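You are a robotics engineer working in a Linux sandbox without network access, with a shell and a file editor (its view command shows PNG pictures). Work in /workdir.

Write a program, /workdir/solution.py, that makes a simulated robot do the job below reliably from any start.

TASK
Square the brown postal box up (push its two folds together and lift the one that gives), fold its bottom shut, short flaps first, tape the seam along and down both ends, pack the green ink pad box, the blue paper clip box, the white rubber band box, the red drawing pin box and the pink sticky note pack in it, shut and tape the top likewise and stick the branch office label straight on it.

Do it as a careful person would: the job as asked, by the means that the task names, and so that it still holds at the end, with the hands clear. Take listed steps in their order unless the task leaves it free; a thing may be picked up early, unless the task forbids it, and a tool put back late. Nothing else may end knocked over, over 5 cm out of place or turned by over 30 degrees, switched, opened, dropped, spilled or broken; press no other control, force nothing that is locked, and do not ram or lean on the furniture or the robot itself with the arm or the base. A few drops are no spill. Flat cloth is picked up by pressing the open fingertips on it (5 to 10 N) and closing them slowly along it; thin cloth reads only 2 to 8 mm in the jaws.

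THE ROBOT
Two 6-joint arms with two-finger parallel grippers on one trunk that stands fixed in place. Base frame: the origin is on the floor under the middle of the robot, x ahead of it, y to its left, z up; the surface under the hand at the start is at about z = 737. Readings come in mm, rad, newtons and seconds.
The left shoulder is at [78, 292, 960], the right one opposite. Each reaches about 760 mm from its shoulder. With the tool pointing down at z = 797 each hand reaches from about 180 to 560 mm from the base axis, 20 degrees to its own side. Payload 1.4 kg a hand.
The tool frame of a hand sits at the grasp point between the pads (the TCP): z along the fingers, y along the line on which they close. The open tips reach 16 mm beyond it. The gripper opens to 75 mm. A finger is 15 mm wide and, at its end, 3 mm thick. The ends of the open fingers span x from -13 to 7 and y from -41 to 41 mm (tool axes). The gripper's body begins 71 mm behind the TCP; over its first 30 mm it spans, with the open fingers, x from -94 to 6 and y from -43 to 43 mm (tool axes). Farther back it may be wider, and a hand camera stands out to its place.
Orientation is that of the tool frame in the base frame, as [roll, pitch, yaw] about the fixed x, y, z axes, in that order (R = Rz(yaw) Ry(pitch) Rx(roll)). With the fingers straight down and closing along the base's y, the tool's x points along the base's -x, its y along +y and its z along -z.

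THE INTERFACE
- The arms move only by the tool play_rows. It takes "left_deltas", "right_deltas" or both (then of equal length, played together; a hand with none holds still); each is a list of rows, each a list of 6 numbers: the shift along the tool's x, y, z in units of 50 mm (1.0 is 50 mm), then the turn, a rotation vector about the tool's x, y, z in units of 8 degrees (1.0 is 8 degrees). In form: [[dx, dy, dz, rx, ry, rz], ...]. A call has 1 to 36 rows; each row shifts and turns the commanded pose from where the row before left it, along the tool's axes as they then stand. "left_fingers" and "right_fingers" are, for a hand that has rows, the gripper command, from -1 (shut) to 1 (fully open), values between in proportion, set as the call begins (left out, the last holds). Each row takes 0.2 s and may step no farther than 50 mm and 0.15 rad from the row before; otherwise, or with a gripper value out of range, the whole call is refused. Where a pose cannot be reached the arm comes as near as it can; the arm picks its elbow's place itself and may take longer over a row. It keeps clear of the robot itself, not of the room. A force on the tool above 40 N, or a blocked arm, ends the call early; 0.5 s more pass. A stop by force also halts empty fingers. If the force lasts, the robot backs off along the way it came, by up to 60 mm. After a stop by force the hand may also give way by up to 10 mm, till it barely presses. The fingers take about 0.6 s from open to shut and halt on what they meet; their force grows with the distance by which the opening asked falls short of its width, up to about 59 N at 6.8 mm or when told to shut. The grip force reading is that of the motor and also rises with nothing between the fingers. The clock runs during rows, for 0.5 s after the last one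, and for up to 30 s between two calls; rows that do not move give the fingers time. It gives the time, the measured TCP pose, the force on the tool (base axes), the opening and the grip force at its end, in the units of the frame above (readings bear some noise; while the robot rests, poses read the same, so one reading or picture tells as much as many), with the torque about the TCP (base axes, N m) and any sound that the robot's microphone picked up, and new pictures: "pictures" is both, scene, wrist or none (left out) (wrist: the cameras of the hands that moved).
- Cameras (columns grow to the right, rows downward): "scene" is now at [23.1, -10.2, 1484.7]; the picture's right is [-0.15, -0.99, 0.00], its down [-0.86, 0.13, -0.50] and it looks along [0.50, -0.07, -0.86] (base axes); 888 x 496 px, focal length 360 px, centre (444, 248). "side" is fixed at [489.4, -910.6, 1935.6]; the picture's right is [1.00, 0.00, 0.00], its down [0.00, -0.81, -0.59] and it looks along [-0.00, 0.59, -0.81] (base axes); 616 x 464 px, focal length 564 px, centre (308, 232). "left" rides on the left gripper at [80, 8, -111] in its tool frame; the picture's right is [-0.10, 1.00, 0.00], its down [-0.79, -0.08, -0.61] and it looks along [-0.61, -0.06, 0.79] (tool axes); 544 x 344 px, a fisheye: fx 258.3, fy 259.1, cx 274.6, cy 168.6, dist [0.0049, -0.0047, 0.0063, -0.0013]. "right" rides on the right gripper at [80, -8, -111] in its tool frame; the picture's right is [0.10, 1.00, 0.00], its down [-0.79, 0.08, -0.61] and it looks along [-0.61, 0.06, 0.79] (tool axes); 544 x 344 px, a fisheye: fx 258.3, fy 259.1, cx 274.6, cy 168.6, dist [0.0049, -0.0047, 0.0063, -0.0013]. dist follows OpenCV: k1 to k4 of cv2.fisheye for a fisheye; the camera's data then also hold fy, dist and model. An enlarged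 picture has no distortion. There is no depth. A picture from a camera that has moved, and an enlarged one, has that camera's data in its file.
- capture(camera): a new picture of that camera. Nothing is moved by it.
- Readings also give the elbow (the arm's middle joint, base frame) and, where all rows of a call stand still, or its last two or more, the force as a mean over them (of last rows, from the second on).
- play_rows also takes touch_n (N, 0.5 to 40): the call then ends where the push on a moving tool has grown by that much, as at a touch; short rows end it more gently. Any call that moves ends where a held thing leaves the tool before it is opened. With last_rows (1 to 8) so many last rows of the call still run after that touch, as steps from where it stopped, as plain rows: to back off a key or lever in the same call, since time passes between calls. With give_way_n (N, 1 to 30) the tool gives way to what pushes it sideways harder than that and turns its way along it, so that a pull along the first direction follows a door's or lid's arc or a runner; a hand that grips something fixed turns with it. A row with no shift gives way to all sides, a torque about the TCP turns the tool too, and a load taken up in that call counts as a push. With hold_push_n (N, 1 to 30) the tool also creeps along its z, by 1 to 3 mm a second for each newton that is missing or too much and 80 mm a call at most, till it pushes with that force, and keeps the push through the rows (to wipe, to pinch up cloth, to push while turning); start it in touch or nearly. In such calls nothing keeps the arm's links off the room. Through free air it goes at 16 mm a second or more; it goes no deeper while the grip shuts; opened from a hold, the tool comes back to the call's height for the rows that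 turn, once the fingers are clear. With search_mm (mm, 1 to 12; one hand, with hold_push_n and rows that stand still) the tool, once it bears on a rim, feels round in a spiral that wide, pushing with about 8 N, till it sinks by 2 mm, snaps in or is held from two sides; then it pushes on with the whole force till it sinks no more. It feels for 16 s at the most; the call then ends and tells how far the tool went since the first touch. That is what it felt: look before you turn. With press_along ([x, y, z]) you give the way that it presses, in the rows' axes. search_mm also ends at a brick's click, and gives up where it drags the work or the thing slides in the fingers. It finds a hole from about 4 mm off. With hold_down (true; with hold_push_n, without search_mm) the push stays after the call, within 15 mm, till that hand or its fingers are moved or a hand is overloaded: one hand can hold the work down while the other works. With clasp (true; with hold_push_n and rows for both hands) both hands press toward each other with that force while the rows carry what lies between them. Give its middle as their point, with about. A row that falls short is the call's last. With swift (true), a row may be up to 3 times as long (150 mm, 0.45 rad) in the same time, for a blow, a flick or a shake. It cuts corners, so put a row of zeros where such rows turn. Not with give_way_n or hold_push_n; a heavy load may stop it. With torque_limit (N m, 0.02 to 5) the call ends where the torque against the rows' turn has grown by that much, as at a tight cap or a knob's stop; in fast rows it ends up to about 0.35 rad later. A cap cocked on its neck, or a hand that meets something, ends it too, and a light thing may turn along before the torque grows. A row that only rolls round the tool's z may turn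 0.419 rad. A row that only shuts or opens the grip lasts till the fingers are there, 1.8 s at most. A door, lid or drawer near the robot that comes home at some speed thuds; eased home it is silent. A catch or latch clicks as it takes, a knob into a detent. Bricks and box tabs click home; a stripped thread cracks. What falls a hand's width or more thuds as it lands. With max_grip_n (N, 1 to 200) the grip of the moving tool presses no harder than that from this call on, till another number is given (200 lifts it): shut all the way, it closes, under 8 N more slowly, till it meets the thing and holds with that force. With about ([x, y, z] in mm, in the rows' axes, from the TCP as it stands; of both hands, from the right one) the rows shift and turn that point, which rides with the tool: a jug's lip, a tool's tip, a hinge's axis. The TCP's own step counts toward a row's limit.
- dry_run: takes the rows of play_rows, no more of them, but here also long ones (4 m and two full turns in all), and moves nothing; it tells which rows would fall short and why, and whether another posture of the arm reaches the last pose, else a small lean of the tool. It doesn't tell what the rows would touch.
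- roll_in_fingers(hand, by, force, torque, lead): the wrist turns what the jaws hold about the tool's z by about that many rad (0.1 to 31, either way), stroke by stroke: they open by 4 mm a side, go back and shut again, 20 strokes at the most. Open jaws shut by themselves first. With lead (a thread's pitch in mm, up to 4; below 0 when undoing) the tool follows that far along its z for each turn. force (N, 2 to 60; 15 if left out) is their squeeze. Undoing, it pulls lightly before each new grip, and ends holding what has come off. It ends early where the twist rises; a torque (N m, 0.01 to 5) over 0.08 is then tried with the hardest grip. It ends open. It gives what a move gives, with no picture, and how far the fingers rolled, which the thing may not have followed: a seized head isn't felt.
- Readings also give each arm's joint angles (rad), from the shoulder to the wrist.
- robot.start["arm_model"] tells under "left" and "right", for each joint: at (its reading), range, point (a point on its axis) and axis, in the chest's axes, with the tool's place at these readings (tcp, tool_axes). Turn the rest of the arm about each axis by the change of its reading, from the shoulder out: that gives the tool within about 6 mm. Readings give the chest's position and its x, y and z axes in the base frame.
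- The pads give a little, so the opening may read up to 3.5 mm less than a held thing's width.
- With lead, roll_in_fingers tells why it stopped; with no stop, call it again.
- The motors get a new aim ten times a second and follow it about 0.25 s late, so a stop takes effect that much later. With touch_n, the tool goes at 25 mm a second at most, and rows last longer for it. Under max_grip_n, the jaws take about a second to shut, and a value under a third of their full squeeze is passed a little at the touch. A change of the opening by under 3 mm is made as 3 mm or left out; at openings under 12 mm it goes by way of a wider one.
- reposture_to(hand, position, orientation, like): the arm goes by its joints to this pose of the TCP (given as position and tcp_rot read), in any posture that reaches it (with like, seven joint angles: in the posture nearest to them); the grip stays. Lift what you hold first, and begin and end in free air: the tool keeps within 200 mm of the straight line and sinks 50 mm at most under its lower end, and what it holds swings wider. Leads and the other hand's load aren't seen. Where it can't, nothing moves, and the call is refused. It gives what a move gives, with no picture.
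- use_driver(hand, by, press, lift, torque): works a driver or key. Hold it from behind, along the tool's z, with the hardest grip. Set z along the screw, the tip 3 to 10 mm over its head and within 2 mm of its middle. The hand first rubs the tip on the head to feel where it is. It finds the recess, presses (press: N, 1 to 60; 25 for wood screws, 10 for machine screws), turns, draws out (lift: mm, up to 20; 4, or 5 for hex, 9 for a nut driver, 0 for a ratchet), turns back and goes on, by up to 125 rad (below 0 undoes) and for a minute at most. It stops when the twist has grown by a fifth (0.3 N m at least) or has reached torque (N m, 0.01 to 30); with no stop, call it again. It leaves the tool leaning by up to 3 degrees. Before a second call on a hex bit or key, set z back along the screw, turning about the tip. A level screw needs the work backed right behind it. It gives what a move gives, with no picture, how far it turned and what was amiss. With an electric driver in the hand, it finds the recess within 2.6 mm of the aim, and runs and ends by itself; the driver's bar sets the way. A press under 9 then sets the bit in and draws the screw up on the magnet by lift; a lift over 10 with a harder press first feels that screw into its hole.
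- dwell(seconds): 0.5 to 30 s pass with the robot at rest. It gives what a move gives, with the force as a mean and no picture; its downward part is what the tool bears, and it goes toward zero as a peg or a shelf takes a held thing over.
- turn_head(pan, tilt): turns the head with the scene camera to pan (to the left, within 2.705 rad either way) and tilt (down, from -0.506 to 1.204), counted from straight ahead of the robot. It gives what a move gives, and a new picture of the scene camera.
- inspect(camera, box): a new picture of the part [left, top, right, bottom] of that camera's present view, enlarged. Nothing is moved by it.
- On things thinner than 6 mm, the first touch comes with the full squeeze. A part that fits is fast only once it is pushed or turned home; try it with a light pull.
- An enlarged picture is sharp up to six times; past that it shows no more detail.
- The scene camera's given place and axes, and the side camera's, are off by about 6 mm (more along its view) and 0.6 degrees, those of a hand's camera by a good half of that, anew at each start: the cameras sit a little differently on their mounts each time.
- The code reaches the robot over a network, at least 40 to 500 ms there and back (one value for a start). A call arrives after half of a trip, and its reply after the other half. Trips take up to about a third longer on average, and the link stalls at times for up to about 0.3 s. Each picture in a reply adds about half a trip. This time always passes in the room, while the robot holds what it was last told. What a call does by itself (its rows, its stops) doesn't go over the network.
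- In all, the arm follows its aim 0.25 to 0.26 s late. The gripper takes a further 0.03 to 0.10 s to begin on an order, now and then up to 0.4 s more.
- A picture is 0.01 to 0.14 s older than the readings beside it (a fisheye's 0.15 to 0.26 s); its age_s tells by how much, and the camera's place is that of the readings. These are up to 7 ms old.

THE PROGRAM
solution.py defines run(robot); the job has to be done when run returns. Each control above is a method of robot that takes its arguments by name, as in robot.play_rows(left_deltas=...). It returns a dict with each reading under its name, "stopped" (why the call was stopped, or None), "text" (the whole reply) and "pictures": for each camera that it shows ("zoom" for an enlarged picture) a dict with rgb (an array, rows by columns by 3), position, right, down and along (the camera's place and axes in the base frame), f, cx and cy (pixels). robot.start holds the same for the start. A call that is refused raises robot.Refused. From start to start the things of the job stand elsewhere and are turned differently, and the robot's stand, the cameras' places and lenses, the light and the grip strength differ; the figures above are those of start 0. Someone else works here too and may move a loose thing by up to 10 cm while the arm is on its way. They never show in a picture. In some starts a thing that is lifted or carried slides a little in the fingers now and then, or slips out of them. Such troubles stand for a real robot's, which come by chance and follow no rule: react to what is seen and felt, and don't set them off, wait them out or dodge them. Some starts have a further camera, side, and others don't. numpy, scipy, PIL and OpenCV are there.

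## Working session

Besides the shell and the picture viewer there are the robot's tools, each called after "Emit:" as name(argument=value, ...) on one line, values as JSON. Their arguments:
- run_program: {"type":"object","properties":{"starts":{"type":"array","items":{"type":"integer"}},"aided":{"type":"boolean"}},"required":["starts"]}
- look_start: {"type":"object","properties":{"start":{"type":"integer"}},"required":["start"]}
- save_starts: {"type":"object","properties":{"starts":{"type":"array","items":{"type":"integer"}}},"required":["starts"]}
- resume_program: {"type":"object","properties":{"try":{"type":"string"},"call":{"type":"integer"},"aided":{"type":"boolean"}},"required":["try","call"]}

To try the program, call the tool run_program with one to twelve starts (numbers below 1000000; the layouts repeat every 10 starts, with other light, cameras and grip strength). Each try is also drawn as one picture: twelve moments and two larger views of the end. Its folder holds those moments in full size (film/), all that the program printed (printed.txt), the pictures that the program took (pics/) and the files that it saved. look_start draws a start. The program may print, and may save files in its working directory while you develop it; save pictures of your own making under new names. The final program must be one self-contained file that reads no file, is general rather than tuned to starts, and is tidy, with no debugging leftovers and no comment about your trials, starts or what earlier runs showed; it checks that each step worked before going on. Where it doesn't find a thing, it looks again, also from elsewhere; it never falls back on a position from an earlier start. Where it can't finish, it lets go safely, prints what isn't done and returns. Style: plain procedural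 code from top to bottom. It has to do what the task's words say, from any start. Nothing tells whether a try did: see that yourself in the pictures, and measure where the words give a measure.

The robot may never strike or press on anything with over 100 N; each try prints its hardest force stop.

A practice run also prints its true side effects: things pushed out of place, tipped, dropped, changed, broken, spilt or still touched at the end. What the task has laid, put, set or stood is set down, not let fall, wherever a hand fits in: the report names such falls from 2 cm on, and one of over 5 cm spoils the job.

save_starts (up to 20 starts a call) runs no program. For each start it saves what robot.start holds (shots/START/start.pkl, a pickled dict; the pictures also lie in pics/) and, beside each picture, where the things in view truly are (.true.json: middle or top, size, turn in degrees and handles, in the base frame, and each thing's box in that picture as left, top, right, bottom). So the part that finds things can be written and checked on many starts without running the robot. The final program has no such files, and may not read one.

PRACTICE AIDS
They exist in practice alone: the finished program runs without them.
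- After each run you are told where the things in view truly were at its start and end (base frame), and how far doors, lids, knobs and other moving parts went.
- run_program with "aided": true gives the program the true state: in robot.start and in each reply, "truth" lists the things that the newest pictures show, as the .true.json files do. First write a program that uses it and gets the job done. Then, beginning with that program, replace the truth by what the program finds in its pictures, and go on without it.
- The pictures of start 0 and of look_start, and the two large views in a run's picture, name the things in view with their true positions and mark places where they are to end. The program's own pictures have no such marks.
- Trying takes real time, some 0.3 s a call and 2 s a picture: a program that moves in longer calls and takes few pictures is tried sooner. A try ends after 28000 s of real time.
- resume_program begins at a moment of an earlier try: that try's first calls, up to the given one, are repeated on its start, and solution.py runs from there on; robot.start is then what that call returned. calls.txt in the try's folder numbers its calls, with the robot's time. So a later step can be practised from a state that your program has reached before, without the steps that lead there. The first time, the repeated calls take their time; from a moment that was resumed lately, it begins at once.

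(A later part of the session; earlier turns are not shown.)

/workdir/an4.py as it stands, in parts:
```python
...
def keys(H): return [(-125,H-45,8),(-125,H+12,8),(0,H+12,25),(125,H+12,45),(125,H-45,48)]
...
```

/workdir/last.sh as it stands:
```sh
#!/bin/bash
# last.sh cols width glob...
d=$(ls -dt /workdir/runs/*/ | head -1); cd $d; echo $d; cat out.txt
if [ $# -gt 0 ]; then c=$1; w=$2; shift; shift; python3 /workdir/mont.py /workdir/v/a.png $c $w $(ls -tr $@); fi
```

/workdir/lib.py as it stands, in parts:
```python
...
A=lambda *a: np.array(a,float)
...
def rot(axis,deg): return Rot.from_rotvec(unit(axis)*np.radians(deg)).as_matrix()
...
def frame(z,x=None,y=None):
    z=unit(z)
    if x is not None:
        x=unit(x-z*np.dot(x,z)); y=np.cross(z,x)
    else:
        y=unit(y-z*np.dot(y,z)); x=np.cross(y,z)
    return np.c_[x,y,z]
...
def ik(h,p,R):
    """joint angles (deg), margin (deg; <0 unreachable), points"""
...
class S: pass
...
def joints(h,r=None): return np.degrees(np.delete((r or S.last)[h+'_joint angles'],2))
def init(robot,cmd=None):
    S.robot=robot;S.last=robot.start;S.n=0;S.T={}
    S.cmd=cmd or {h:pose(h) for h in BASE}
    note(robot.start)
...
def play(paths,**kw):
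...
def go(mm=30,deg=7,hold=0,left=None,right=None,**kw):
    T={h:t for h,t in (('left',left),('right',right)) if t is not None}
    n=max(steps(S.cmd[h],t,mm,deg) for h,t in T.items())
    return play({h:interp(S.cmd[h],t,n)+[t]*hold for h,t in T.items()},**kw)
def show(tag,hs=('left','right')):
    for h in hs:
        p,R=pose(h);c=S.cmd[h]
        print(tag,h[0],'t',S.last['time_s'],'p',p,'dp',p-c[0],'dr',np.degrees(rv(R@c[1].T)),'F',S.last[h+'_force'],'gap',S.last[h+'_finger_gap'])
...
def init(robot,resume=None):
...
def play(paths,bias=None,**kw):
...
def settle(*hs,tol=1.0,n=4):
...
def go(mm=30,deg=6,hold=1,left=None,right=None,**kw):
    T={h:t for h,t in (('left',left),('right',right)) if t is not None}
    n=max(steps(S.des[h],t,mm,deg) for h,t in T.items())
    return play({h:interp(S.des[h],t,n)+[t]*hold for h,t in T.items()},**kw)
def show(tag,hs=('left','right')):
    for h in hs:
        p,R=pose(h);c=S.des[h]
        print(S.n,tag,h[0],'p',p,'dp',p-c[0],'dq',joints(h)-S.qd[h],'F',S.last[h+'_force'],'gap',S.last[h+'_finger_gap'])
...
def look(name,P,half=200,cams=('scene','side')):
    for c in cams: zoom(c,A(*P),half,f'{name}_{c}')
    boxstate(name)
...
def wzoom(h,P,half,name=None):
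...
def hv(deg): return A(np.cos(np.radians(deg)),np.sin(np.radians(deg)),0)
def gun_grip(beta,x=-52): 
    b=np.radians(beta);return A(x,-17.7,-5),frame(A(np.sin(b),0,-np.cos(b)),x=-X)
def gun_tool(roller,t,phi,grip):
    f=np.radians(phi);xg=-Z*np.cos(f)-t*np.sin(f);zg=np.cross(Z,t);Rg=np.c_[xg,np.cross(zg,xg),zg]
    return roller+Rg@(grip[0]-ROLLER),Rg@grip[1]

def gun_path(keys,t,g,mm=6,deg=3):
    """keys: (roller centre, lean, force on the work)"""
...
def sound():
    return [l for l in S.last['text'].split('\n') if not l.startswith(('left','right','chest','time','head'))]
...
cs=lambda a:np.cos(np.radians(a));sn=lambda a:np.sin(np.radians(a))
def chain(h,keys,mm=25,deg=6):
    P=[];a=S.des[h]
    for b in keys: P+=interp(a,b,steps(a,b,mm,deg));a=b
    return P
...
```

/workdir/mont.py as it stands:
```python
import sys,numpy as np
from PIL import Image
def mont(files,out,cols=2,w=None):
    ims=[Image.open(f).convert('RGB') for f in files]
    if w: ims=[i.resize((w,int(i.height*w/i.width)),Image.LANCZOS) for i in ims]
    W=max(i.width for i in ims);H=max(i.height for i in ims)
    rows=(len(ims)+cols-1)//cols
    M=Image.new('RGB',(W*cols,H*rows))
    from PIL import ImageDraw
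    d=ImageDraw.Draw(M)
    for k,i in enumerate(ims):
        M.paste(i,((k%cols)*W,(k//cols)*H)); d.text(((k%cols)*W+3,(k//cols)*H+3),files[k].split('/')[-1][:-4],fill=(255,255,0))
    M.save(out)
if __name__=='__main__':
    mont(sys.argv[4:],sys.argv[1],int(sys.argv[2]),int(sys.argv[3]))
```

Emit:
resume_program(try="022_start6", call=101, aided=true)

```text
start 6: the program ran to its end; ended at 190 s after 15 calls; force stops 0; side effects: post carton back bottom is still touched; post carton front bottom is still touched; picture: runs/031_start6/film.png
truly, at the start (base frame, mm): brown postal box middle [453.0, 29.0, 744.0], turned -87.0 degrees; green ink pad box middle [482.0, 236.0, 761.0], turned 87.0 degrees; brown postal box inside top [413.0, 27.0, 820.0], turned -87.0 degrees; blue paper clip box middle [592.0, 231.0, 763.0], turned 87.0 degrees; white rubber band box middle [418.0, 329.0, 765.0], turned 87.0 degrees; red drawing pin box middle [600.0, 320.0, 764.0], turned 87.0 degrees; pink sticky note pack middle [512.0, 324.0, 766.0], turned 87.0 degrees; branch office label middle [492.0, -503.0, 817.0], turned -90.0 degrees; brown postal box back bottom flap middle [377.0, -125.0, 753.0], turned to 0.0 degrees (shut 90.0, open 0.0); brown postal box right bottom flap middle [383.0, -160.0, 746.0], turned to -0.0 degrees (shut 90.0, open 0.0); goods board middle [506.0, 280.0, 746.0], turned 87.0 degrees; brown postal box front bottom flap middle [369.0, 25.0, 744.0], turned to 0.0 degrees (shut 90.0, open 0.0); brown postal box left bottom flap middle [371.0, 60.0, 750.0], turned to 0.0 degrees (shut 90.0, open 0.0); brown postal box back wall middle [461.0, -120.0, 753.0], turned to 178.0 degrees (shut 90.0, open 0.0); brown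 postal box right wall middle [463.0, -156.0, 746.0], turned to 2.0 degrees (shut 90.0, open 0.0); brown postal box left wall middle [451.0, 64.0, 750.0], turned to 2.0 degrees (shut 90.0, open 0.0)
truly, at the end (base frame, mm): brown postal box middle [303.0, -49.0, 863.0], turned -89.0 degrees; green ink pad box middle [481.0, 243.0, 761.0], turned 87.0 degrees; brown postal box inside top [379.0, -48.0, 903.0], turned -89.0 degrees; blue paper clip box middle [592.0, 232.0, 763.0], turned 87.0 degrees; white rubber band box middle [418.0, 329.0, 765.0], turned 87.0 degrees; red drawing pin box middle [600.0, 320.0, 764.0], turned 87.0 degrees; pink sticky note pack middle [512.0, 324.0, 766.0], turned 87.0 degrees; branch office label middle [492.0, -503.0, 817.0], turned -90.0 degrees; brown postal box left bottom flap middle [380.0, 29.0, 905.0], turned to 90.0 degrees (shut 90.0, open 0.0); brown postal box left wall middle [378.0, 67.0, 863.0], turned to 92.4 degrees (shut 90.0, open 0.0); brown postal box back bottom flap middle [418.0, -41.0, 909.0], turned to 90.3 degrees (shut 90.0, open 0.0); brown postal box front bottom flap middle [341.0, -48.0, 909.0], turned to 90.3 degrees (shut 90.0, open 0.0); brown postal box right bottom flap middle [379.0, -118.0, 905.0], turned to 90.0 degrees (shut 90.0, open 0.0); brown postal box back wall middle [456.0, -41.0, 863.0], turned to 87.6 degrees (shut 90.0, open 0.0); brown postal box right wall middle [381.0, -157.0, 863.0], turned to 92.4 degrees (shut 90.0, open 0.0); brown postal box left top flap middle [378.0, 66.0, 783.0], turned to 1.3 degrees (shut 90.0, open 0.0)
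truly, parts that move: brown postal box back bottom flap turns from 90 (shut) to 0 (open) degrees: 0 at the start, 0 to 90.3 on the way, 90.3 at the end; brown postal box right bottom flap turns from 90 (shut) to 0 (open) degrees: -0 at the start, -0 to 90 on the way, 90 at the end; brown postal box front bottom flap turns from 90 (shut) to 0 (open) degrees: 0 at the start, -1.4 to 90.3 on the way, 90.3 at the end; brown postal box left bottom flap turns from 90 (shut) to 0 (open) degrees: 0 at the start, 0 to 90 on the way, 90 at the end; brown postal box back wall turns from 90 (shut) to 0 (open) degrees: 178 at the start, 87.6 to 178 on the way, 87.6 at the end; brown postal box right wall turns from 90 (shut) to 0 (open) degrees: 2 at the start, 2 to 92.4 on the way, 92.4 at the end; brown postal box left wall turns from 90 (shut) to 0 (open) degrees: 2 at the start, 2 to 92.4 on the way, 92.4 at the end; brown postal box right top flap turns from 90 (shut) to 0 (open) degrees: 0.2 at the start, 0.2 to 0.2 on the way, 0.2 at the end
```

```bash
cd /workdir; ./last.sh 3 420 '*_side.png'
```

```text
/workdir/runs/031_start6/
104 out l p [435.3  63.8 921.2] dp [ 2.3  1.  -3. ] dq [-0.3  0.6 -0.5  0.3  0.1  1.6] F [-0.5, -0.6, 3.9] gap 2.8
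105 out [383.  -39.  863.3] yaw -90 w [ -0.   -0.  -57.3]  bb=60 fb=-1 lb=86 rb=88 lt=1 rt=0 rw=87
107 near l p [434.7  64.1 920.9] dp [ 1.7  1.3 -3.3] dq [-0.3  0.6 -0.6  0.5 -0.4  1.3] F [0.1, -1.2, 3.1] gap 2.8
107 near r p [350.1 -49.  928. ] dp [ 1.7 -0.6  2.9] dq [-0.  -0.6  0.4 -0.6  0.3 -0.3] F [0.1, 0.8, 15.0] gap 0.0
108 near [381.7 -45.  863.3] yaw -88 w [  0.1   0.  -57.3]  bb=60 fb=90 lb=90 rb=90 bt=1 ft=0 lt=1 rw=92
110 lout [381.1 -45.2 863.3] yaw -89 w [  0.1  -0.1 -57.3]  bb=30 fb=90 lb=90 rb=90 ft=1 lt=1 rw=92
112 over [381.  -45.3 863.3] yaw -89 w [ -0.1  -0.1 -57.3]  bb=30 fb=90 lb=90 rb=90 ft=1 rw=92
113 far l p [370.1  36.9 922.2] dp [-4.9 -1.1 -2.9] dq [ 0.1  0.3  0.1  0.7 -0.9  0.6] F [0.3, -0.7, 17.0] gap 75.0
113 far r p [352.2 -51.1 928. ] dp [ 3.8 -2.7  2.9] dq [-0.5 -0.6  0.6 -1.   0.2 -0.8] F [0.7, 0.5, 14.5] gap 0.0
114 far [379.8 -45.2 863.2] yaw -89 w [  0.2  -0.1 -57.3]  bb=90 fb=90 lb=90 rb=90 ft=1 lt=1 rw=92
115 held l p [367.9  36.9 916. ] dp [-7.1 -1.1 -9.1] dq [ 0.3  0.9  0.5  0.2 -0.8  0.9] F [1.2, -1.6, 20.9] gap 75.0
116 held [379.7 -45.  863.2] yaw -89 w [  0.1  -0.  -57.3]  bb=90 fb=90 lb=90 rb=90 lt=1 rw=92
calls 116
```

View /workdir/v/a.png

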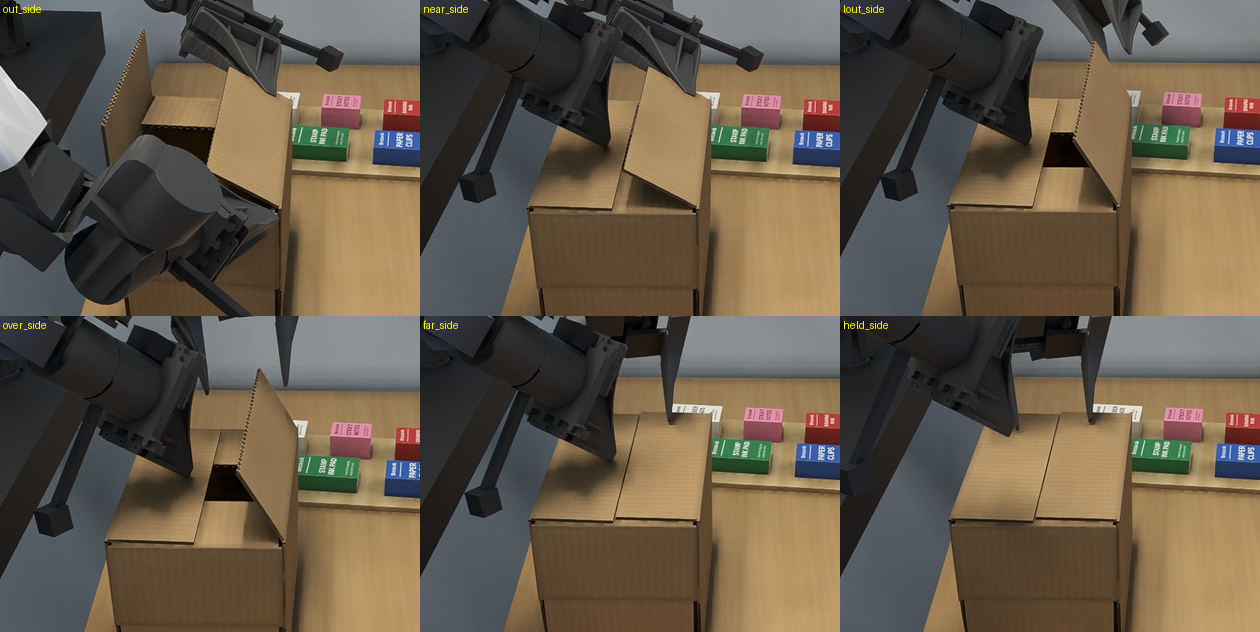

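```bash
cd /workdir
cat > an5.py <<'E'
from lib import *
def path(C,t,top):
    return [(C-124*t+(top-50)*Z,0),(C-124*t+top*Z,0),(C-112*t+(top+12)*Z,0),(C+(top+12)*Z,10),(C+112*t+(top+12)*Z,30),(C+124*t+top*Z,45),(C+124*t+(top-65)*Z,50),(C+135*t+(top-65)*Z,30)]
for top in (742+169,742+93):
  print('top',top)
  for psi in (50,70,90,110,130,150):
    o=''
    for x in (380,440):
      for y in (-100,-40,40):
        best=(-999,)
        for beta in range(-30,26,5):
            g=(A(-52,-17.7,0),frame(A(sn(beta),0,-cs(beta)),x=X));t=hv(psi)
            ms=[ik('right',*gun_tool(r,t,f,g))[1] for r,f in path(A(x,y,0),t,top)]
            if min(ms)>best[0]: best=(min(ms),beta,int(np.argmin(ms)))
        o+=' %d,%d:%3d/%d/%d'%(x,y,*best)
    print(psi,o)
g=(A(-52,-17.7,0),frame(A(sn(10),0,-cs(10)),x=X))
for r,f in path(A(380,-45,0),Y,911): print(ik('right',*gun_tool(r,Y,f,g))[:2])
E
python3 an5.py
```

```text
top 911
50  380,-100:-82/-10/2 380,-40:-80/-10/2 380,40:-90/-25/1 440,-100:-83/-10/0 440,-40:-87/-15/0 440,40:-88/-30/0
70  380,-100:  8/-5/7 380,-40:-14/-5/6 380,40:-54/-5/6 440,-100:  4/-10/6 440,-40:-16/-15/6 440,40:-48/-20/6
90  380,-100: 15/0/6 380,-40: 14/-5/0 380,40: -4/-15/6 440,-100: 21/0/6 440,-40: 19/-10/0 440,40: -8/-20/0
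110  380,-100: 23/5/6 380,-40: 24/0/0 380,40: 26/-5/0 440,-100: 34/0/0 440,-40: 33/0/6 440,40: 23/-5/5
130  380,-100: 32/5/7 380,-40: 35/5/6 380,40: 37/0/6 440,-100: 40/10/7 440,-40: 39/10/6 440,40: 42/5/6
150  380,-100: 31/25/6 380,-40: 37/20/6 380,40: 43/10/6 440,-100: 23/20/1 440,-40: 32/15/6 440,40: 39/10/1
top 835
50  380,-100:-75/-30/3 380,-40:-74/-25/2 380,40:-82/-25/2 440,-100:-89/-25/2 440,-40:-82/-10/2 440,40:-90/-25/1
70  380,-100:  0/0/0 380,-40:-17/0/6 380,40:-54/0/6 440,-100:  0/-5/6 440,-40:-25/-10/0 440,40:-56/-15/6
90  380,-100: 10/10/6 380,-40:  9/5/0 380,40:-14/-5/6 440,-100: 15/5/0 440,-40: 10/0/6 440,40:-17/-10/6
110  380,-100: 19/10/0 380,-40: 19/10/6 380,40: 20/0/0 440,-100: 28/5/0 440,-40: 29/5/6 440,40: 20/0/6
130  380,-100: 28/15/6 380,-40: 31/10/6 380,40: 34/5/6 440,-100: 35/15/6 440,-40: 36/15/6 440,40: 38/10/6
150  380,-100: 21/25/7 380,-40: 33/25/7 380,40: 39/20/6 440,-100: 20/25/6 440,-40: 34/25/6 440,40: 41/20/1
(array([ 30.9, -35. , 146.6, -10.1, 120.4,   5.9]), np.float64(28.363433000708056))
(array([ 30.9, -35.4, 135.4,   1.6, 120.4,   5.9]), np.float64(39.553962674229325))
(array([ 33.9, -33.6, 131.8,   3.7, 123.3,   6.7]), np.float64(43.161468005437825))
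(array([ 58.6,  -5.9, 111.4,   3.8, 148.9,   6.6]), np.float64(29.062950943464557))
(array([ 70.8,  39.6,  53.9,  28.5, 163.5,   0.5]), np.float64(13.542561636174668))
(array([ 73.2,  67.1,  13.8,  45.5, 168.1,  -9.6]), np.float64(-8.972218116587783))
(array([ 73.7,  76. ,  13.8,  37.3, 169.3, -13.9]), np.float64(-4.668801473853534))
(array([ 71.7,  45.2,  61.5,  16.8, 164.2,   2.1]), np.float64(13.820302932629687))
```

```bash
cd /workdir; cat > exp.py <<'E'
from lib import *
def gun():
    t=S.T['red tape gun'];print(' gun',t);return A(*t['centre']),t['yaw']
def run(robot):
    init(robot,('031_start6',116))
    G=A(447,-336,771);Rg=rot(Z,2);g=gun_grip(10);p,R=G+Rg@g[0],Rg@g[1]
    play({'right':chain('right',[(A(340,-260,980),frame(-Z+.4*hv(20),x=-X)),(p+100*Z,R),(p+40*Z,R)],30,6)},right_fingers=.3)
    go(12,right=(p,R));settle('right',tol=2);go(right=(p,R),right_fingers=-1,hold=3);show('grip',['right'])
    S.v['loadright']=(4.3,g[1].T@(A(8,-5,0)-g[0]));p2=A(415,-365,p[2]);R2=rot(Z,58)@R
    play({'right':chain('right',[(p+20*Z,R),(p2+20*Z,R2),(p2,R2)],10,5)});S.v['loadright']=None
    play({'right':[(p2,R2)]*3},right_fingers=.3);go(right=(p2+70*Z,R2));look('turned',p2+60*Y,200,['side']);G,yaw=gun()
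    Rg=rot(Z,yaw);g=(A(-52,-17.7,-5),frame(A(sn(-5),0,-cs(-5)),x=X));p,R=G+Rg@g[0],Rg@g[1];S.v['g']=g
    play({'right':chain('right',[(p2+70*Z,rot(Z,-60)@R2),(p2+70*Z,rot(Z,-120)@R2),(p+70*Z,R),(p+40*Z,R)],30,8)})
    go(12,right=(p,R));settle('right',tol=2);go(right=(p,R),right_fingers=-1,hold=3);show('grip',['right']);print(joints('right'));look('grip2',p2+60*Y,200,['side'])
    S.v['loadright']=(4.3,g[1].T@(A(8,-5,0)-g[0]));C=A(380,-45,912);t=hv(91)
    T=gun_tool(C-170*t-45*Z,t,0,g)
    play({'right':chain('right',[(p+150*Z,R),(A(400,-330,1040),rot(Y,-30)@rot(Z,20)@R),T],25,5)+[T]});show('ready',['right']);look('ready',C-124*t+40*Z,200);gun()
E
sed -i "s/t=S.T\['red tape gun'\];/t=S.T.get('red tape gun') if S.T.get('red tape gun',{'n':0})['n']>S.n-3 else dict(centre=(426,-311,771),yaw=60);/" exp.py; python3 mock.py
```

```text
mock calls 131
```

Emit:
resume_program(try="031_start6", call=116, aided=true)

```text
start 6: the program ran to its end; ended at 223 s after 16 calls; force stops 0; side effects: post carton back bottom is still touched; post carton front bottom is still touched; post gun is still touched; picture: runs/032_start6/film.png
truly, at the start (base frame, mm): brown postal box middle [453.0, 29.0, 744.0], turned -87.0 degrees; green ink pad box middle [482.0, 236.0, 761.0], turned 87.0 degrees; brown postal box inside top [413.0, 27.0, 820.0], turned -87.0 degrees; blue paper clip box middle [592.0, 231.0, 763.0], turned 87.0 degrees; white rubber band box middle [418.0, 329.0, 765.0], turned 87.0 degrees; red drawing pin box middle [600.0, 320.0, 764.0], turned 87.0 degrees; pink sticky note pack middle [512.0, 324.0, 766.0], turned 87.0 degrees; branch office label middle [492.0, -503.0, 817.0], turned -90.0 degrees; brown postal box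 back bottom flap middle [377.0, -125.0, 753.0], turned to 0.0 degrees (shut 90.0, open 0.0); brown postal box right bottom flap middle [383.0, -160.0, 746.0], turned to -0.0 degrees (shut 90.0, open 0.0); goods board middle [506.0, 280.0, 746.0], turned 87.0 degrees; brown postal box front bottom flap middle [369.0, 25.0, 744.0], turned to 0.0 degrees (shut 90.0, open 0.0); brown postal box left bottom flap middle [371.0, 60.0, 750.0], turned to 0.0 degrees (shut 90.0, open 0.0); brown postal box back wall middle [461.0, -120.0, 753.0], turned to 178.0 degrees (shut 90.0, open 0.0); brown postal box right wall middle [463.0, -156.0, 746.0], turned to 2.0 degrees (shut 90.0, open 0.0); brown postal box left wall middle [451.0, 64.0, 750.0], turned to 2.0 degrees (shut 90.0, open 0.0)
truly, at the end (base frame, mm): brown postal box middle [305.0, -49.0, 863.0], turned -89.0 degrees; green ink pad box middle [481.0, 243.0, 761.0], turned 87.0 degrees; blue paper clip box middle [592.0, 232.0, 763.0], turned 87.0 degrees; white rubber band box middle [418.0, 329.0, 765.0], turned 87.0 degrees; red drawing pin box middle [600.0, 320.0, 764.0], turned 87.0 degrees; pink sticky note pack middle [512.0, 324.0, 766.0], turned 87.0 degrees; branch office label middle [492.0, -503.0, 817.0], turned -90.0 degrees; brown postal box left bottom flap middle [383.0, 29.0, 905.0], turned to 90.0 degrees (shut 90.0, open 0.0); brown postal box left wall middle [381.0, 67.0, 863.0], turned to 92.4 degrees (shut 90.0, open 0.0); red tape gun middle [387.0, -266.0, 1001.0], turned -146.0 degrees; brown postal box front bottom flap middle [344.0, -48.0, 909.0], turned to 90.3 degrees (shut 90.0, open 0.0); brown postal box back bottom flap middle [421.0, -41.0, 909.0], turned to 90.3 degrees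 (shut 90.0, open 0.0); brown postal box back wall middle [459.0, -41.0, 863.0], turned to 87.6 degrees (shut 90.0, open 0.0); brown postal box left top flap middle [381.0, 66.0, 783.0], turned to 1.3 degrees (shut 90.0, open 0.0); brown postal box right bottom flap middle [381.0, -118.0, 905.0], turned to 90.0 degrees (shut 90.0, open 0.0); brown postal box front top flap middle [306.0, -49.0, 779.0], turned to 0.4 degrees (shut 90.0, open 0.0)
truly, parts that move: brown postal box back bottom flap turns from 90 (shut) to 0 (open) degrees: 0 at the start, 0 to 90.3 on the way, 90.3 at the end; brown postal box right bottom flap turns from 90 (shut) to 0 (open) degrees: -0 at the start, -0 to 90 on the way, 90 at the end; brown postal box front bottom flap turns from 90 (shut) to 0 (open) degrees: 0 at the start, -1.4 to 90.3 on the way, 90.3 at the end; brown postal box left bottom flap turns from 90 (shut) to 0 (open) degrees: 0 at the start, 0 to 90 on the way, 90 at the end; brown postal box back wall turns from 90 (shut) to 0 (open) degrees: 178 at the start, 87.6 to 178 on the way, 87.6 at the end; brown postal box right wall turns from 90 (shut) to 0 (open) degrees: 2 at the start, 2 to 92.4 on the way, 92.4 at the end; brown postal box left wall turns from 90 (shut) to 0 (open) degrees: 2 at the start, 2 to 92.4 on the way, 92.4 at the end; brown postal box right top flap turns from 90 (shut) to 0 (open) degrees: 0.2 at the start, 0.2 to 0.2 on the way, 0.2 at the end
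```

```bash
cd /workdir; ./last.sh 2 600 '*_s*e.png'
```

```text
/workdir/runs/032_start6/
120 grip r p [ 395.3 -356.7  766.6] dp [-0.3 -1.2  0.6] dq [ 0.  -0.  -0.2  0.3  0.4 -0. ] F [0.0, -0.3, -0.1] gap 21.8
124 turned [380.  -44.9 863.2] yaw -88 w [  0.2  -0.1 -57.3]  bb=90 fb=90 lb=90 rb=90 lt=1
 gun {'name': 'red tape gun', 'centre': [427.0, -312.0, 771.0], 'size': [307.0, 125.0, 58.0], 'yaw': 59.0, 'tilt': 0, 'foot_top_z': [742.0, 800.0], 'handles': [[394.0, -401.0, 771.0]], 'n': 124}
127 grip r p [ 416.5 -366.9  765.6] dp [ 1.1 -1.2 -0.4] dq [-0.2  0.2 -0.3  0.   0.   0. ] F [0.4, -0.6, 4.9] gap 21.8
[-15.1  34.1 111.8  35.4  94.8 106.1]
128 grip2 [380.  -44.9 863.2] yaw -88 w [  0.2  -0.1 -57.3]  bb=90 fb=90 lb=90 rb=90 lt=1
130 ready r p [ 390.5 -246.5 1057.9] dp [ 2.   1.2 -2.6] dq [-0.2  0.8 -0.4  0.5 -0.3  0.7] F [0.1, 0.5, -1.8] gap 21.8
132 ready [382.4 -45.2 863.3] yaw -89 w [  0.1  -0.2 -57.3]  bb=90 fb=90 lb=90 rb=90 ft=0 lt=1
 gun {'name': 'red tape gun', 'centre': [387.0, -266.0, 1001.0], 'size': [307.0, 125.0, 58.0], 'yaw': -146.0, 'tilt': 87, 'foot_top_z': [845.0, 1158.0], 'handles': [[391.0, -246.0, 1094.0]], 'n': 132}
calls 132
```

View /workdir/v/a.png

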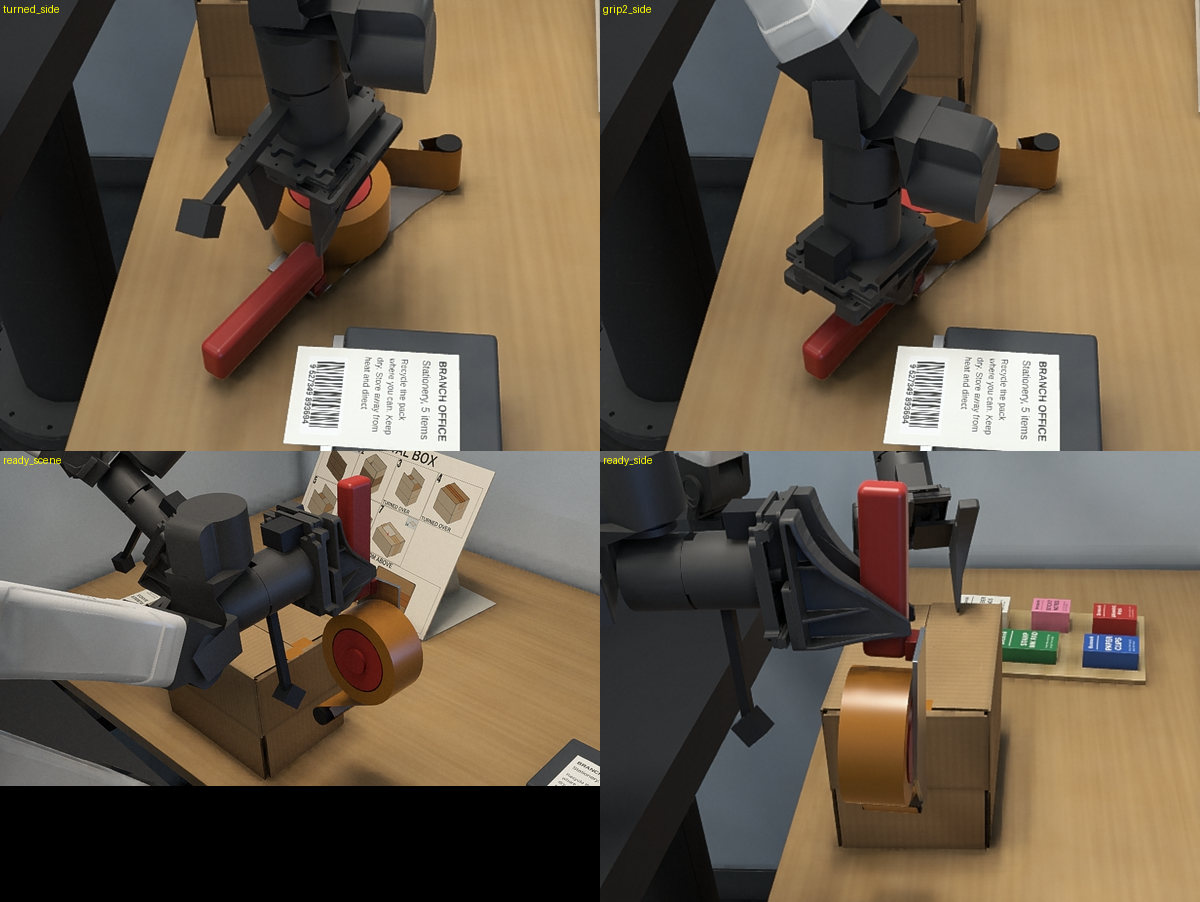

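```bash
cd /workdir; python3 -c "
from PIL import Image
im=Image.open('runs/032_start6/ready_scene.png');print(im.size);im.crop((330,230,650,450)).resize((800,550),Image.LANCZOS).save('v/a.png')"
```

```text
(888, 496)
```

View /workdir/v/a.png

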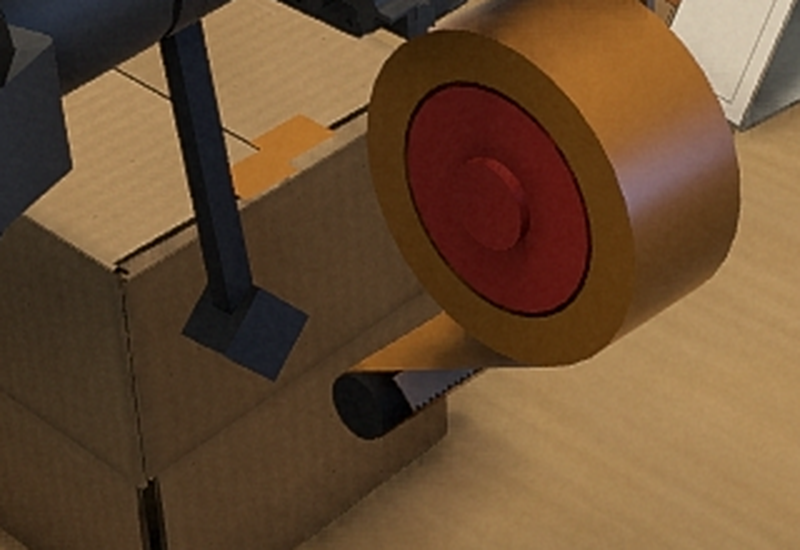

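```bash
cd /workdir
cat > exp.py <<'E'
from lib import *
def gun():
    t=S.T['red tape gun'];print(' gun',t['centre'],t['foot_top_z'],t['handles'],t['tilt'],sound())
def run(robot):
    init(robot,('032_start6',132))
    g=S.v['g'];C=A(381,-45,911);t=hv(91);O=0*Z;L=S.des['left']
    K=lambda u,z,phi,F=O:(C+u*t+z*Z,phi,F)
    def run(name,keys,left=True):
        P=gun_path(keys,t,g);P+=P[-1:];D={'right':P}
        if left: D['left']=[(*L,-20*Z-t*(k[2]@t),A(0,0,16)) for k in P]
        play(D);show(name,['right']);look(name,keys[-1][0],120,['scene']);gun()
    run('wall',[K(-170,-45,0),K(-126,-50,0),K(-124,-50,0,4*t)])
    run('up',[K(-124,-50,0,4*t),K(-124,-3,0,4*t),K(-121,8,0,3*t-3*Z),K(-112,12,0,-5*Z),K(-95,12,0,-6*Z)])
    run('top',[K(-95,12,0,-6*Z),K(25,12,0,-6*Z)])
    p,R=L;play({'left':chain('left',[(p+20*Z,R),(p+80*Z+100*Y,R),(A(330,380,1000),frame(-Z+.5*X,x=-X))],25,6)});look('free',C,150,['side'])
    run('top2',[K(25,12,0,-6*Z),K(100,12,25,-6*Z)],False)
    run('down',[K(100,12,25,-6*Z),K(112,12,35,-4*Z),K(121,8,42,-2*Z-t),K(124,-3,42,-1.5*t),K(124,-55,42,-1.5*t)],False)
    wzoom('left',C+112*t-30*Z,100,'end_left');look('end',C,150,['side'])
E
python3 mock.py
```

```text
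mock calls 146
```

Emit:
resume_program(try="032_start6", call=132, aided=true)

```text
start 6: the program ran to its end; ended at 250 s after 14 calls; force stops 0; side effects: post carton front bottom is still touched; post gun is still touched; picture: runs/033_start6/film.png
truly, at the start (base frame, mm): brown postal box middle [453.0, 29.0, 744.0], turned -87.0 degrees; green ink pad box middle [482.0, 236.0, 761.0], turned 87.0 degrees; brown postal box inside top [413.0, 27.0, 820.0], turned -87.0 degrees; blue paper clip box middle [592.0, 231.0, 763.0], turned 87.0 degrees; white rubber band box middle [418.0, 329.0, 765.0], turned 87.0 degrees; red drawing pin box middle [600.0, 320.0, 764.0], turned 87.0 degrees; pink sticky note pack middle [512.0, 324.0, 766.0], turned 87.0 degrees; branch office label middle [492.0, -503.0, 817.0], turned -90.0 degrees; brown postal box back bottom flap middle [377.0, -125.0, 753.0], turned to 0.0 degrees (shut 90.0, open 0.0); brown postal box right bottom flap middle [383.0, -160.0, 746.0], turned to -0.0 degrees (shut 90.0, open 0.0); goods board middle [506.0, 280.0, 746.0], turned 87.0 degrees; brown postal box front bottom flap middle [369.0, 25.0, 744.0], turned to 0.0 degrees (shut 90.0, open 0.0); brown postal box left bottom flap middle [371.0, 60.0, 750.0], turned to 0.0 degrees (shut 90.0, open 0.0); brown postal box back wall middle [461.0, -120.0, 753.0], turned to 178.0 degrees (shut 90.0, open 0.0); brown postal box right wall middle [463.0, -156.0, 746.0], turned to 2.0 degrees (shut 90.0, open 0.0); brown postal box left wall middle [451.0, 64.0, 750.0], turned to 2.0 degrees (shut 90.0, open 0.0)
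truly, at the end (base frame, mm): brown postal box middle [297.0, 267.0, 874.0], turned -125.0 degrees; green ink pad box middle [484.0, 250.0, 761.0], turned 81.0 degrees; blue paper clip box middle [592.0, 232.0, 763.0], turned 87.0 degrees; white rubber band box middle [418.0, 329.0, 765.0], turned 87.0 degrees; red drawing pin box middle [600.0, 320.0, 764.0], turned 87.0 degrees; pink sticky note pack middle [512.0, 325.0, 766.0], turned 87.0 degrees; branch office label middle [492.0, -503.0, 817.0], turned -90.0 degrees; brown postal box right top flap middle [358.0, 165.0, 965.0], turned to 15.1 degrees (shut 90.0, open 0.0); red tape gun middle [383.0, 122.0, 1006.0], turned -91.0 degrees; brown postal box right wall middle [354.0, 239.0, 993.0], turned to 89.9 degrees (shut 90.0, open 0.0); brown postal box right bottom flap middle [359.0, 290.0, 968.0], turned to 87.1 degrees (shut 90.0, open 0.0); brown postal box front bottom flap middle [324.0, 334.0, 895.0], turned to 51.9 degrees (shut 90.0, open 0.0); brown postal box back bottom flap middle [417.0, 332.0, 911.0], turned to 51.8 degrees (shut 90.0, open 0.0); brown postal box back top flap middle [450.0, 184.0, 879.0], turned to 1.0 degrees (shut 90.0, open 0.0); brown postal box back wall middle [448.0, 265.0, 900.0], turned to 90.1 degrees (shut 90.0, open 0.0); brown postal box left bottom flap middle [384.0, 326.0, 827.0], turned to 87.1 degrees (shut 90.0, open 0.0)
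truly, parts that move: brown postal box back bottom flap turns from 90 (shut) to 0 (open) degrees: 0 at the start, 0 to 90.3 on the way, 51.8 at the end; brown postal box right bottom flap turns from 90 (shut) to 0 (open) degrees: -0 at the start, -0 to 90 on the way, 87.1 at the end; brown postal box front bottom flap turns from 90 (shut) to 0 (open) degrees: 0 at the start, 0 to 90.3 on the way, 51.9 at the end; brown postal box left bottom flap turns from 90 (shut) to 0 (open) degrees: 0 at the start, 0 to 90 on the way, 87.1 at the end; brown postal box back wall turns from 90 (shut) to 0 (open) degrees: 178 at the start, 87.6 to 178 on the way, 90.1 at the end; brown postal box right wall turns from 90 (shut) to 0 (open) degrees: 2 at the start, 2 to 92.4 on the way, 89.9 at the end; brown postal box left wall turns from 90 (shut) to 0 (open) degrees: 2 at the start, 2 to 92.4 on the way, 92 at the end; brown postal box left top flap turns from 90 (shut) to 0 (open) degrees: 1.3 at the start, 1.3 to 1.3 on the way, 1.3 at the end
```

```bash
cd /workdir; ./last.sh 3 480 '*_*.png'
```

```text
/workdir/runs/033_start6/
133 wall r p [ 388.1 -195.5 1049.8] dp [-0.6  6.2 -4.7] dq [-0.   0.2  0.4 -0.  -1.8  1.6] F [-2.5, -4.8, -6.1] gap 21.8
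134 wall [382.5 -44.9 863.3] yaw -88 w [  0.1  -0.2 -57.3]  bb=90 fb=90 lb=90 rb=90 ft=0 lt=1
 gun [385.0, -217.0, 992.0] [835.0, 1148.0] [[389.0, -197.0, 1084.0]] 87 []
135 up r p [ 384.2 -175.6 1066.3] dp [ -4.   -2.9 -50.2] dq [-0.4  1.1  2.9  6.  -1.1 -0.2] F [-1.6, -2.2, -6.3] gap 21.8
136 up [382.6 -44.6 863.3] yaw -88 w [  0.3  -0.1 -57.3]  bb=90 fb=90 lb=90 rb=90 lt=1
 gun [375.0, -202.0, 1014.0] [850.0, 1177.0] [[389.0, -170.0, 1102.0]] 80 ['heard: rip, snap']
137 top r p [ 383.4 -109.3 1051.8] dp [ -2.7 -56.6 -64.7] dq [-2.6  1.   3.9 13.3  7.4 -9.2] F [-1.6, -12.1, -1.7] gap 21.8
138 top [383.  -40.2 866.6] yaw -88 w [  0.5  -1.9 -57.3]  bb=90 fb=90 lb=90 rb=90 lt=1
 gun [369.0, -151.0, 1012.0] [845.0, 1179.0] [[392.0, -93.0, 1084.0]] 81 []
140 free [385.6  33.1 864.2] yaw -93 w [ -1.   -4.6 -57.1]  bb=52 fb=52 lb=88 rb=88 lt=1 rw=92
141 top2 r p [ 384.4   99.1 1077. ] dp [  1.1  -8.  -35.2] dq [-0.4  1.3  3.   2.4  1.3  0.7] F [-1.0, -4.6, -3.2] gap 21.8
142 top2 [394.1 160.9 906.7] yaw -93 w [ -1.6 -39.4 -41.5]  bb=52 fb=52 lb=87 rb=87 rt=4 rw=89
 gun [383.0, 56.0, 1038.0] [875.0, 1200.0] [[387.0, 124.0, 1105.0]] 88 []
143 down r p [ 382.7  170.9 1034.8] dp [  0.7 -13.3  13.1] dq [-0.3 -1.7  0.7 -0.7  2.  -3.7] F [1.1, -0.4, -0.6] gap 21.8
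144 down [374.8 261.1 895.7] yaw -131 w [  1.  -55.6 -13.8]  bb=51 fb=51 lb=87 rb=87 bt=1 rt=15 rw=89
 gun [383.0, 122.0, 1006.0] [856.0, 1155.0] [[385.0, 203.0, 1055.0]] 91 []
146 end [372.8 266.  886.9] yaw -124 w [  1.7 -55.5 -14. ]  bb=51 fb=51 rb=87 bt=1 rt=15 rw=89
calls 146
```

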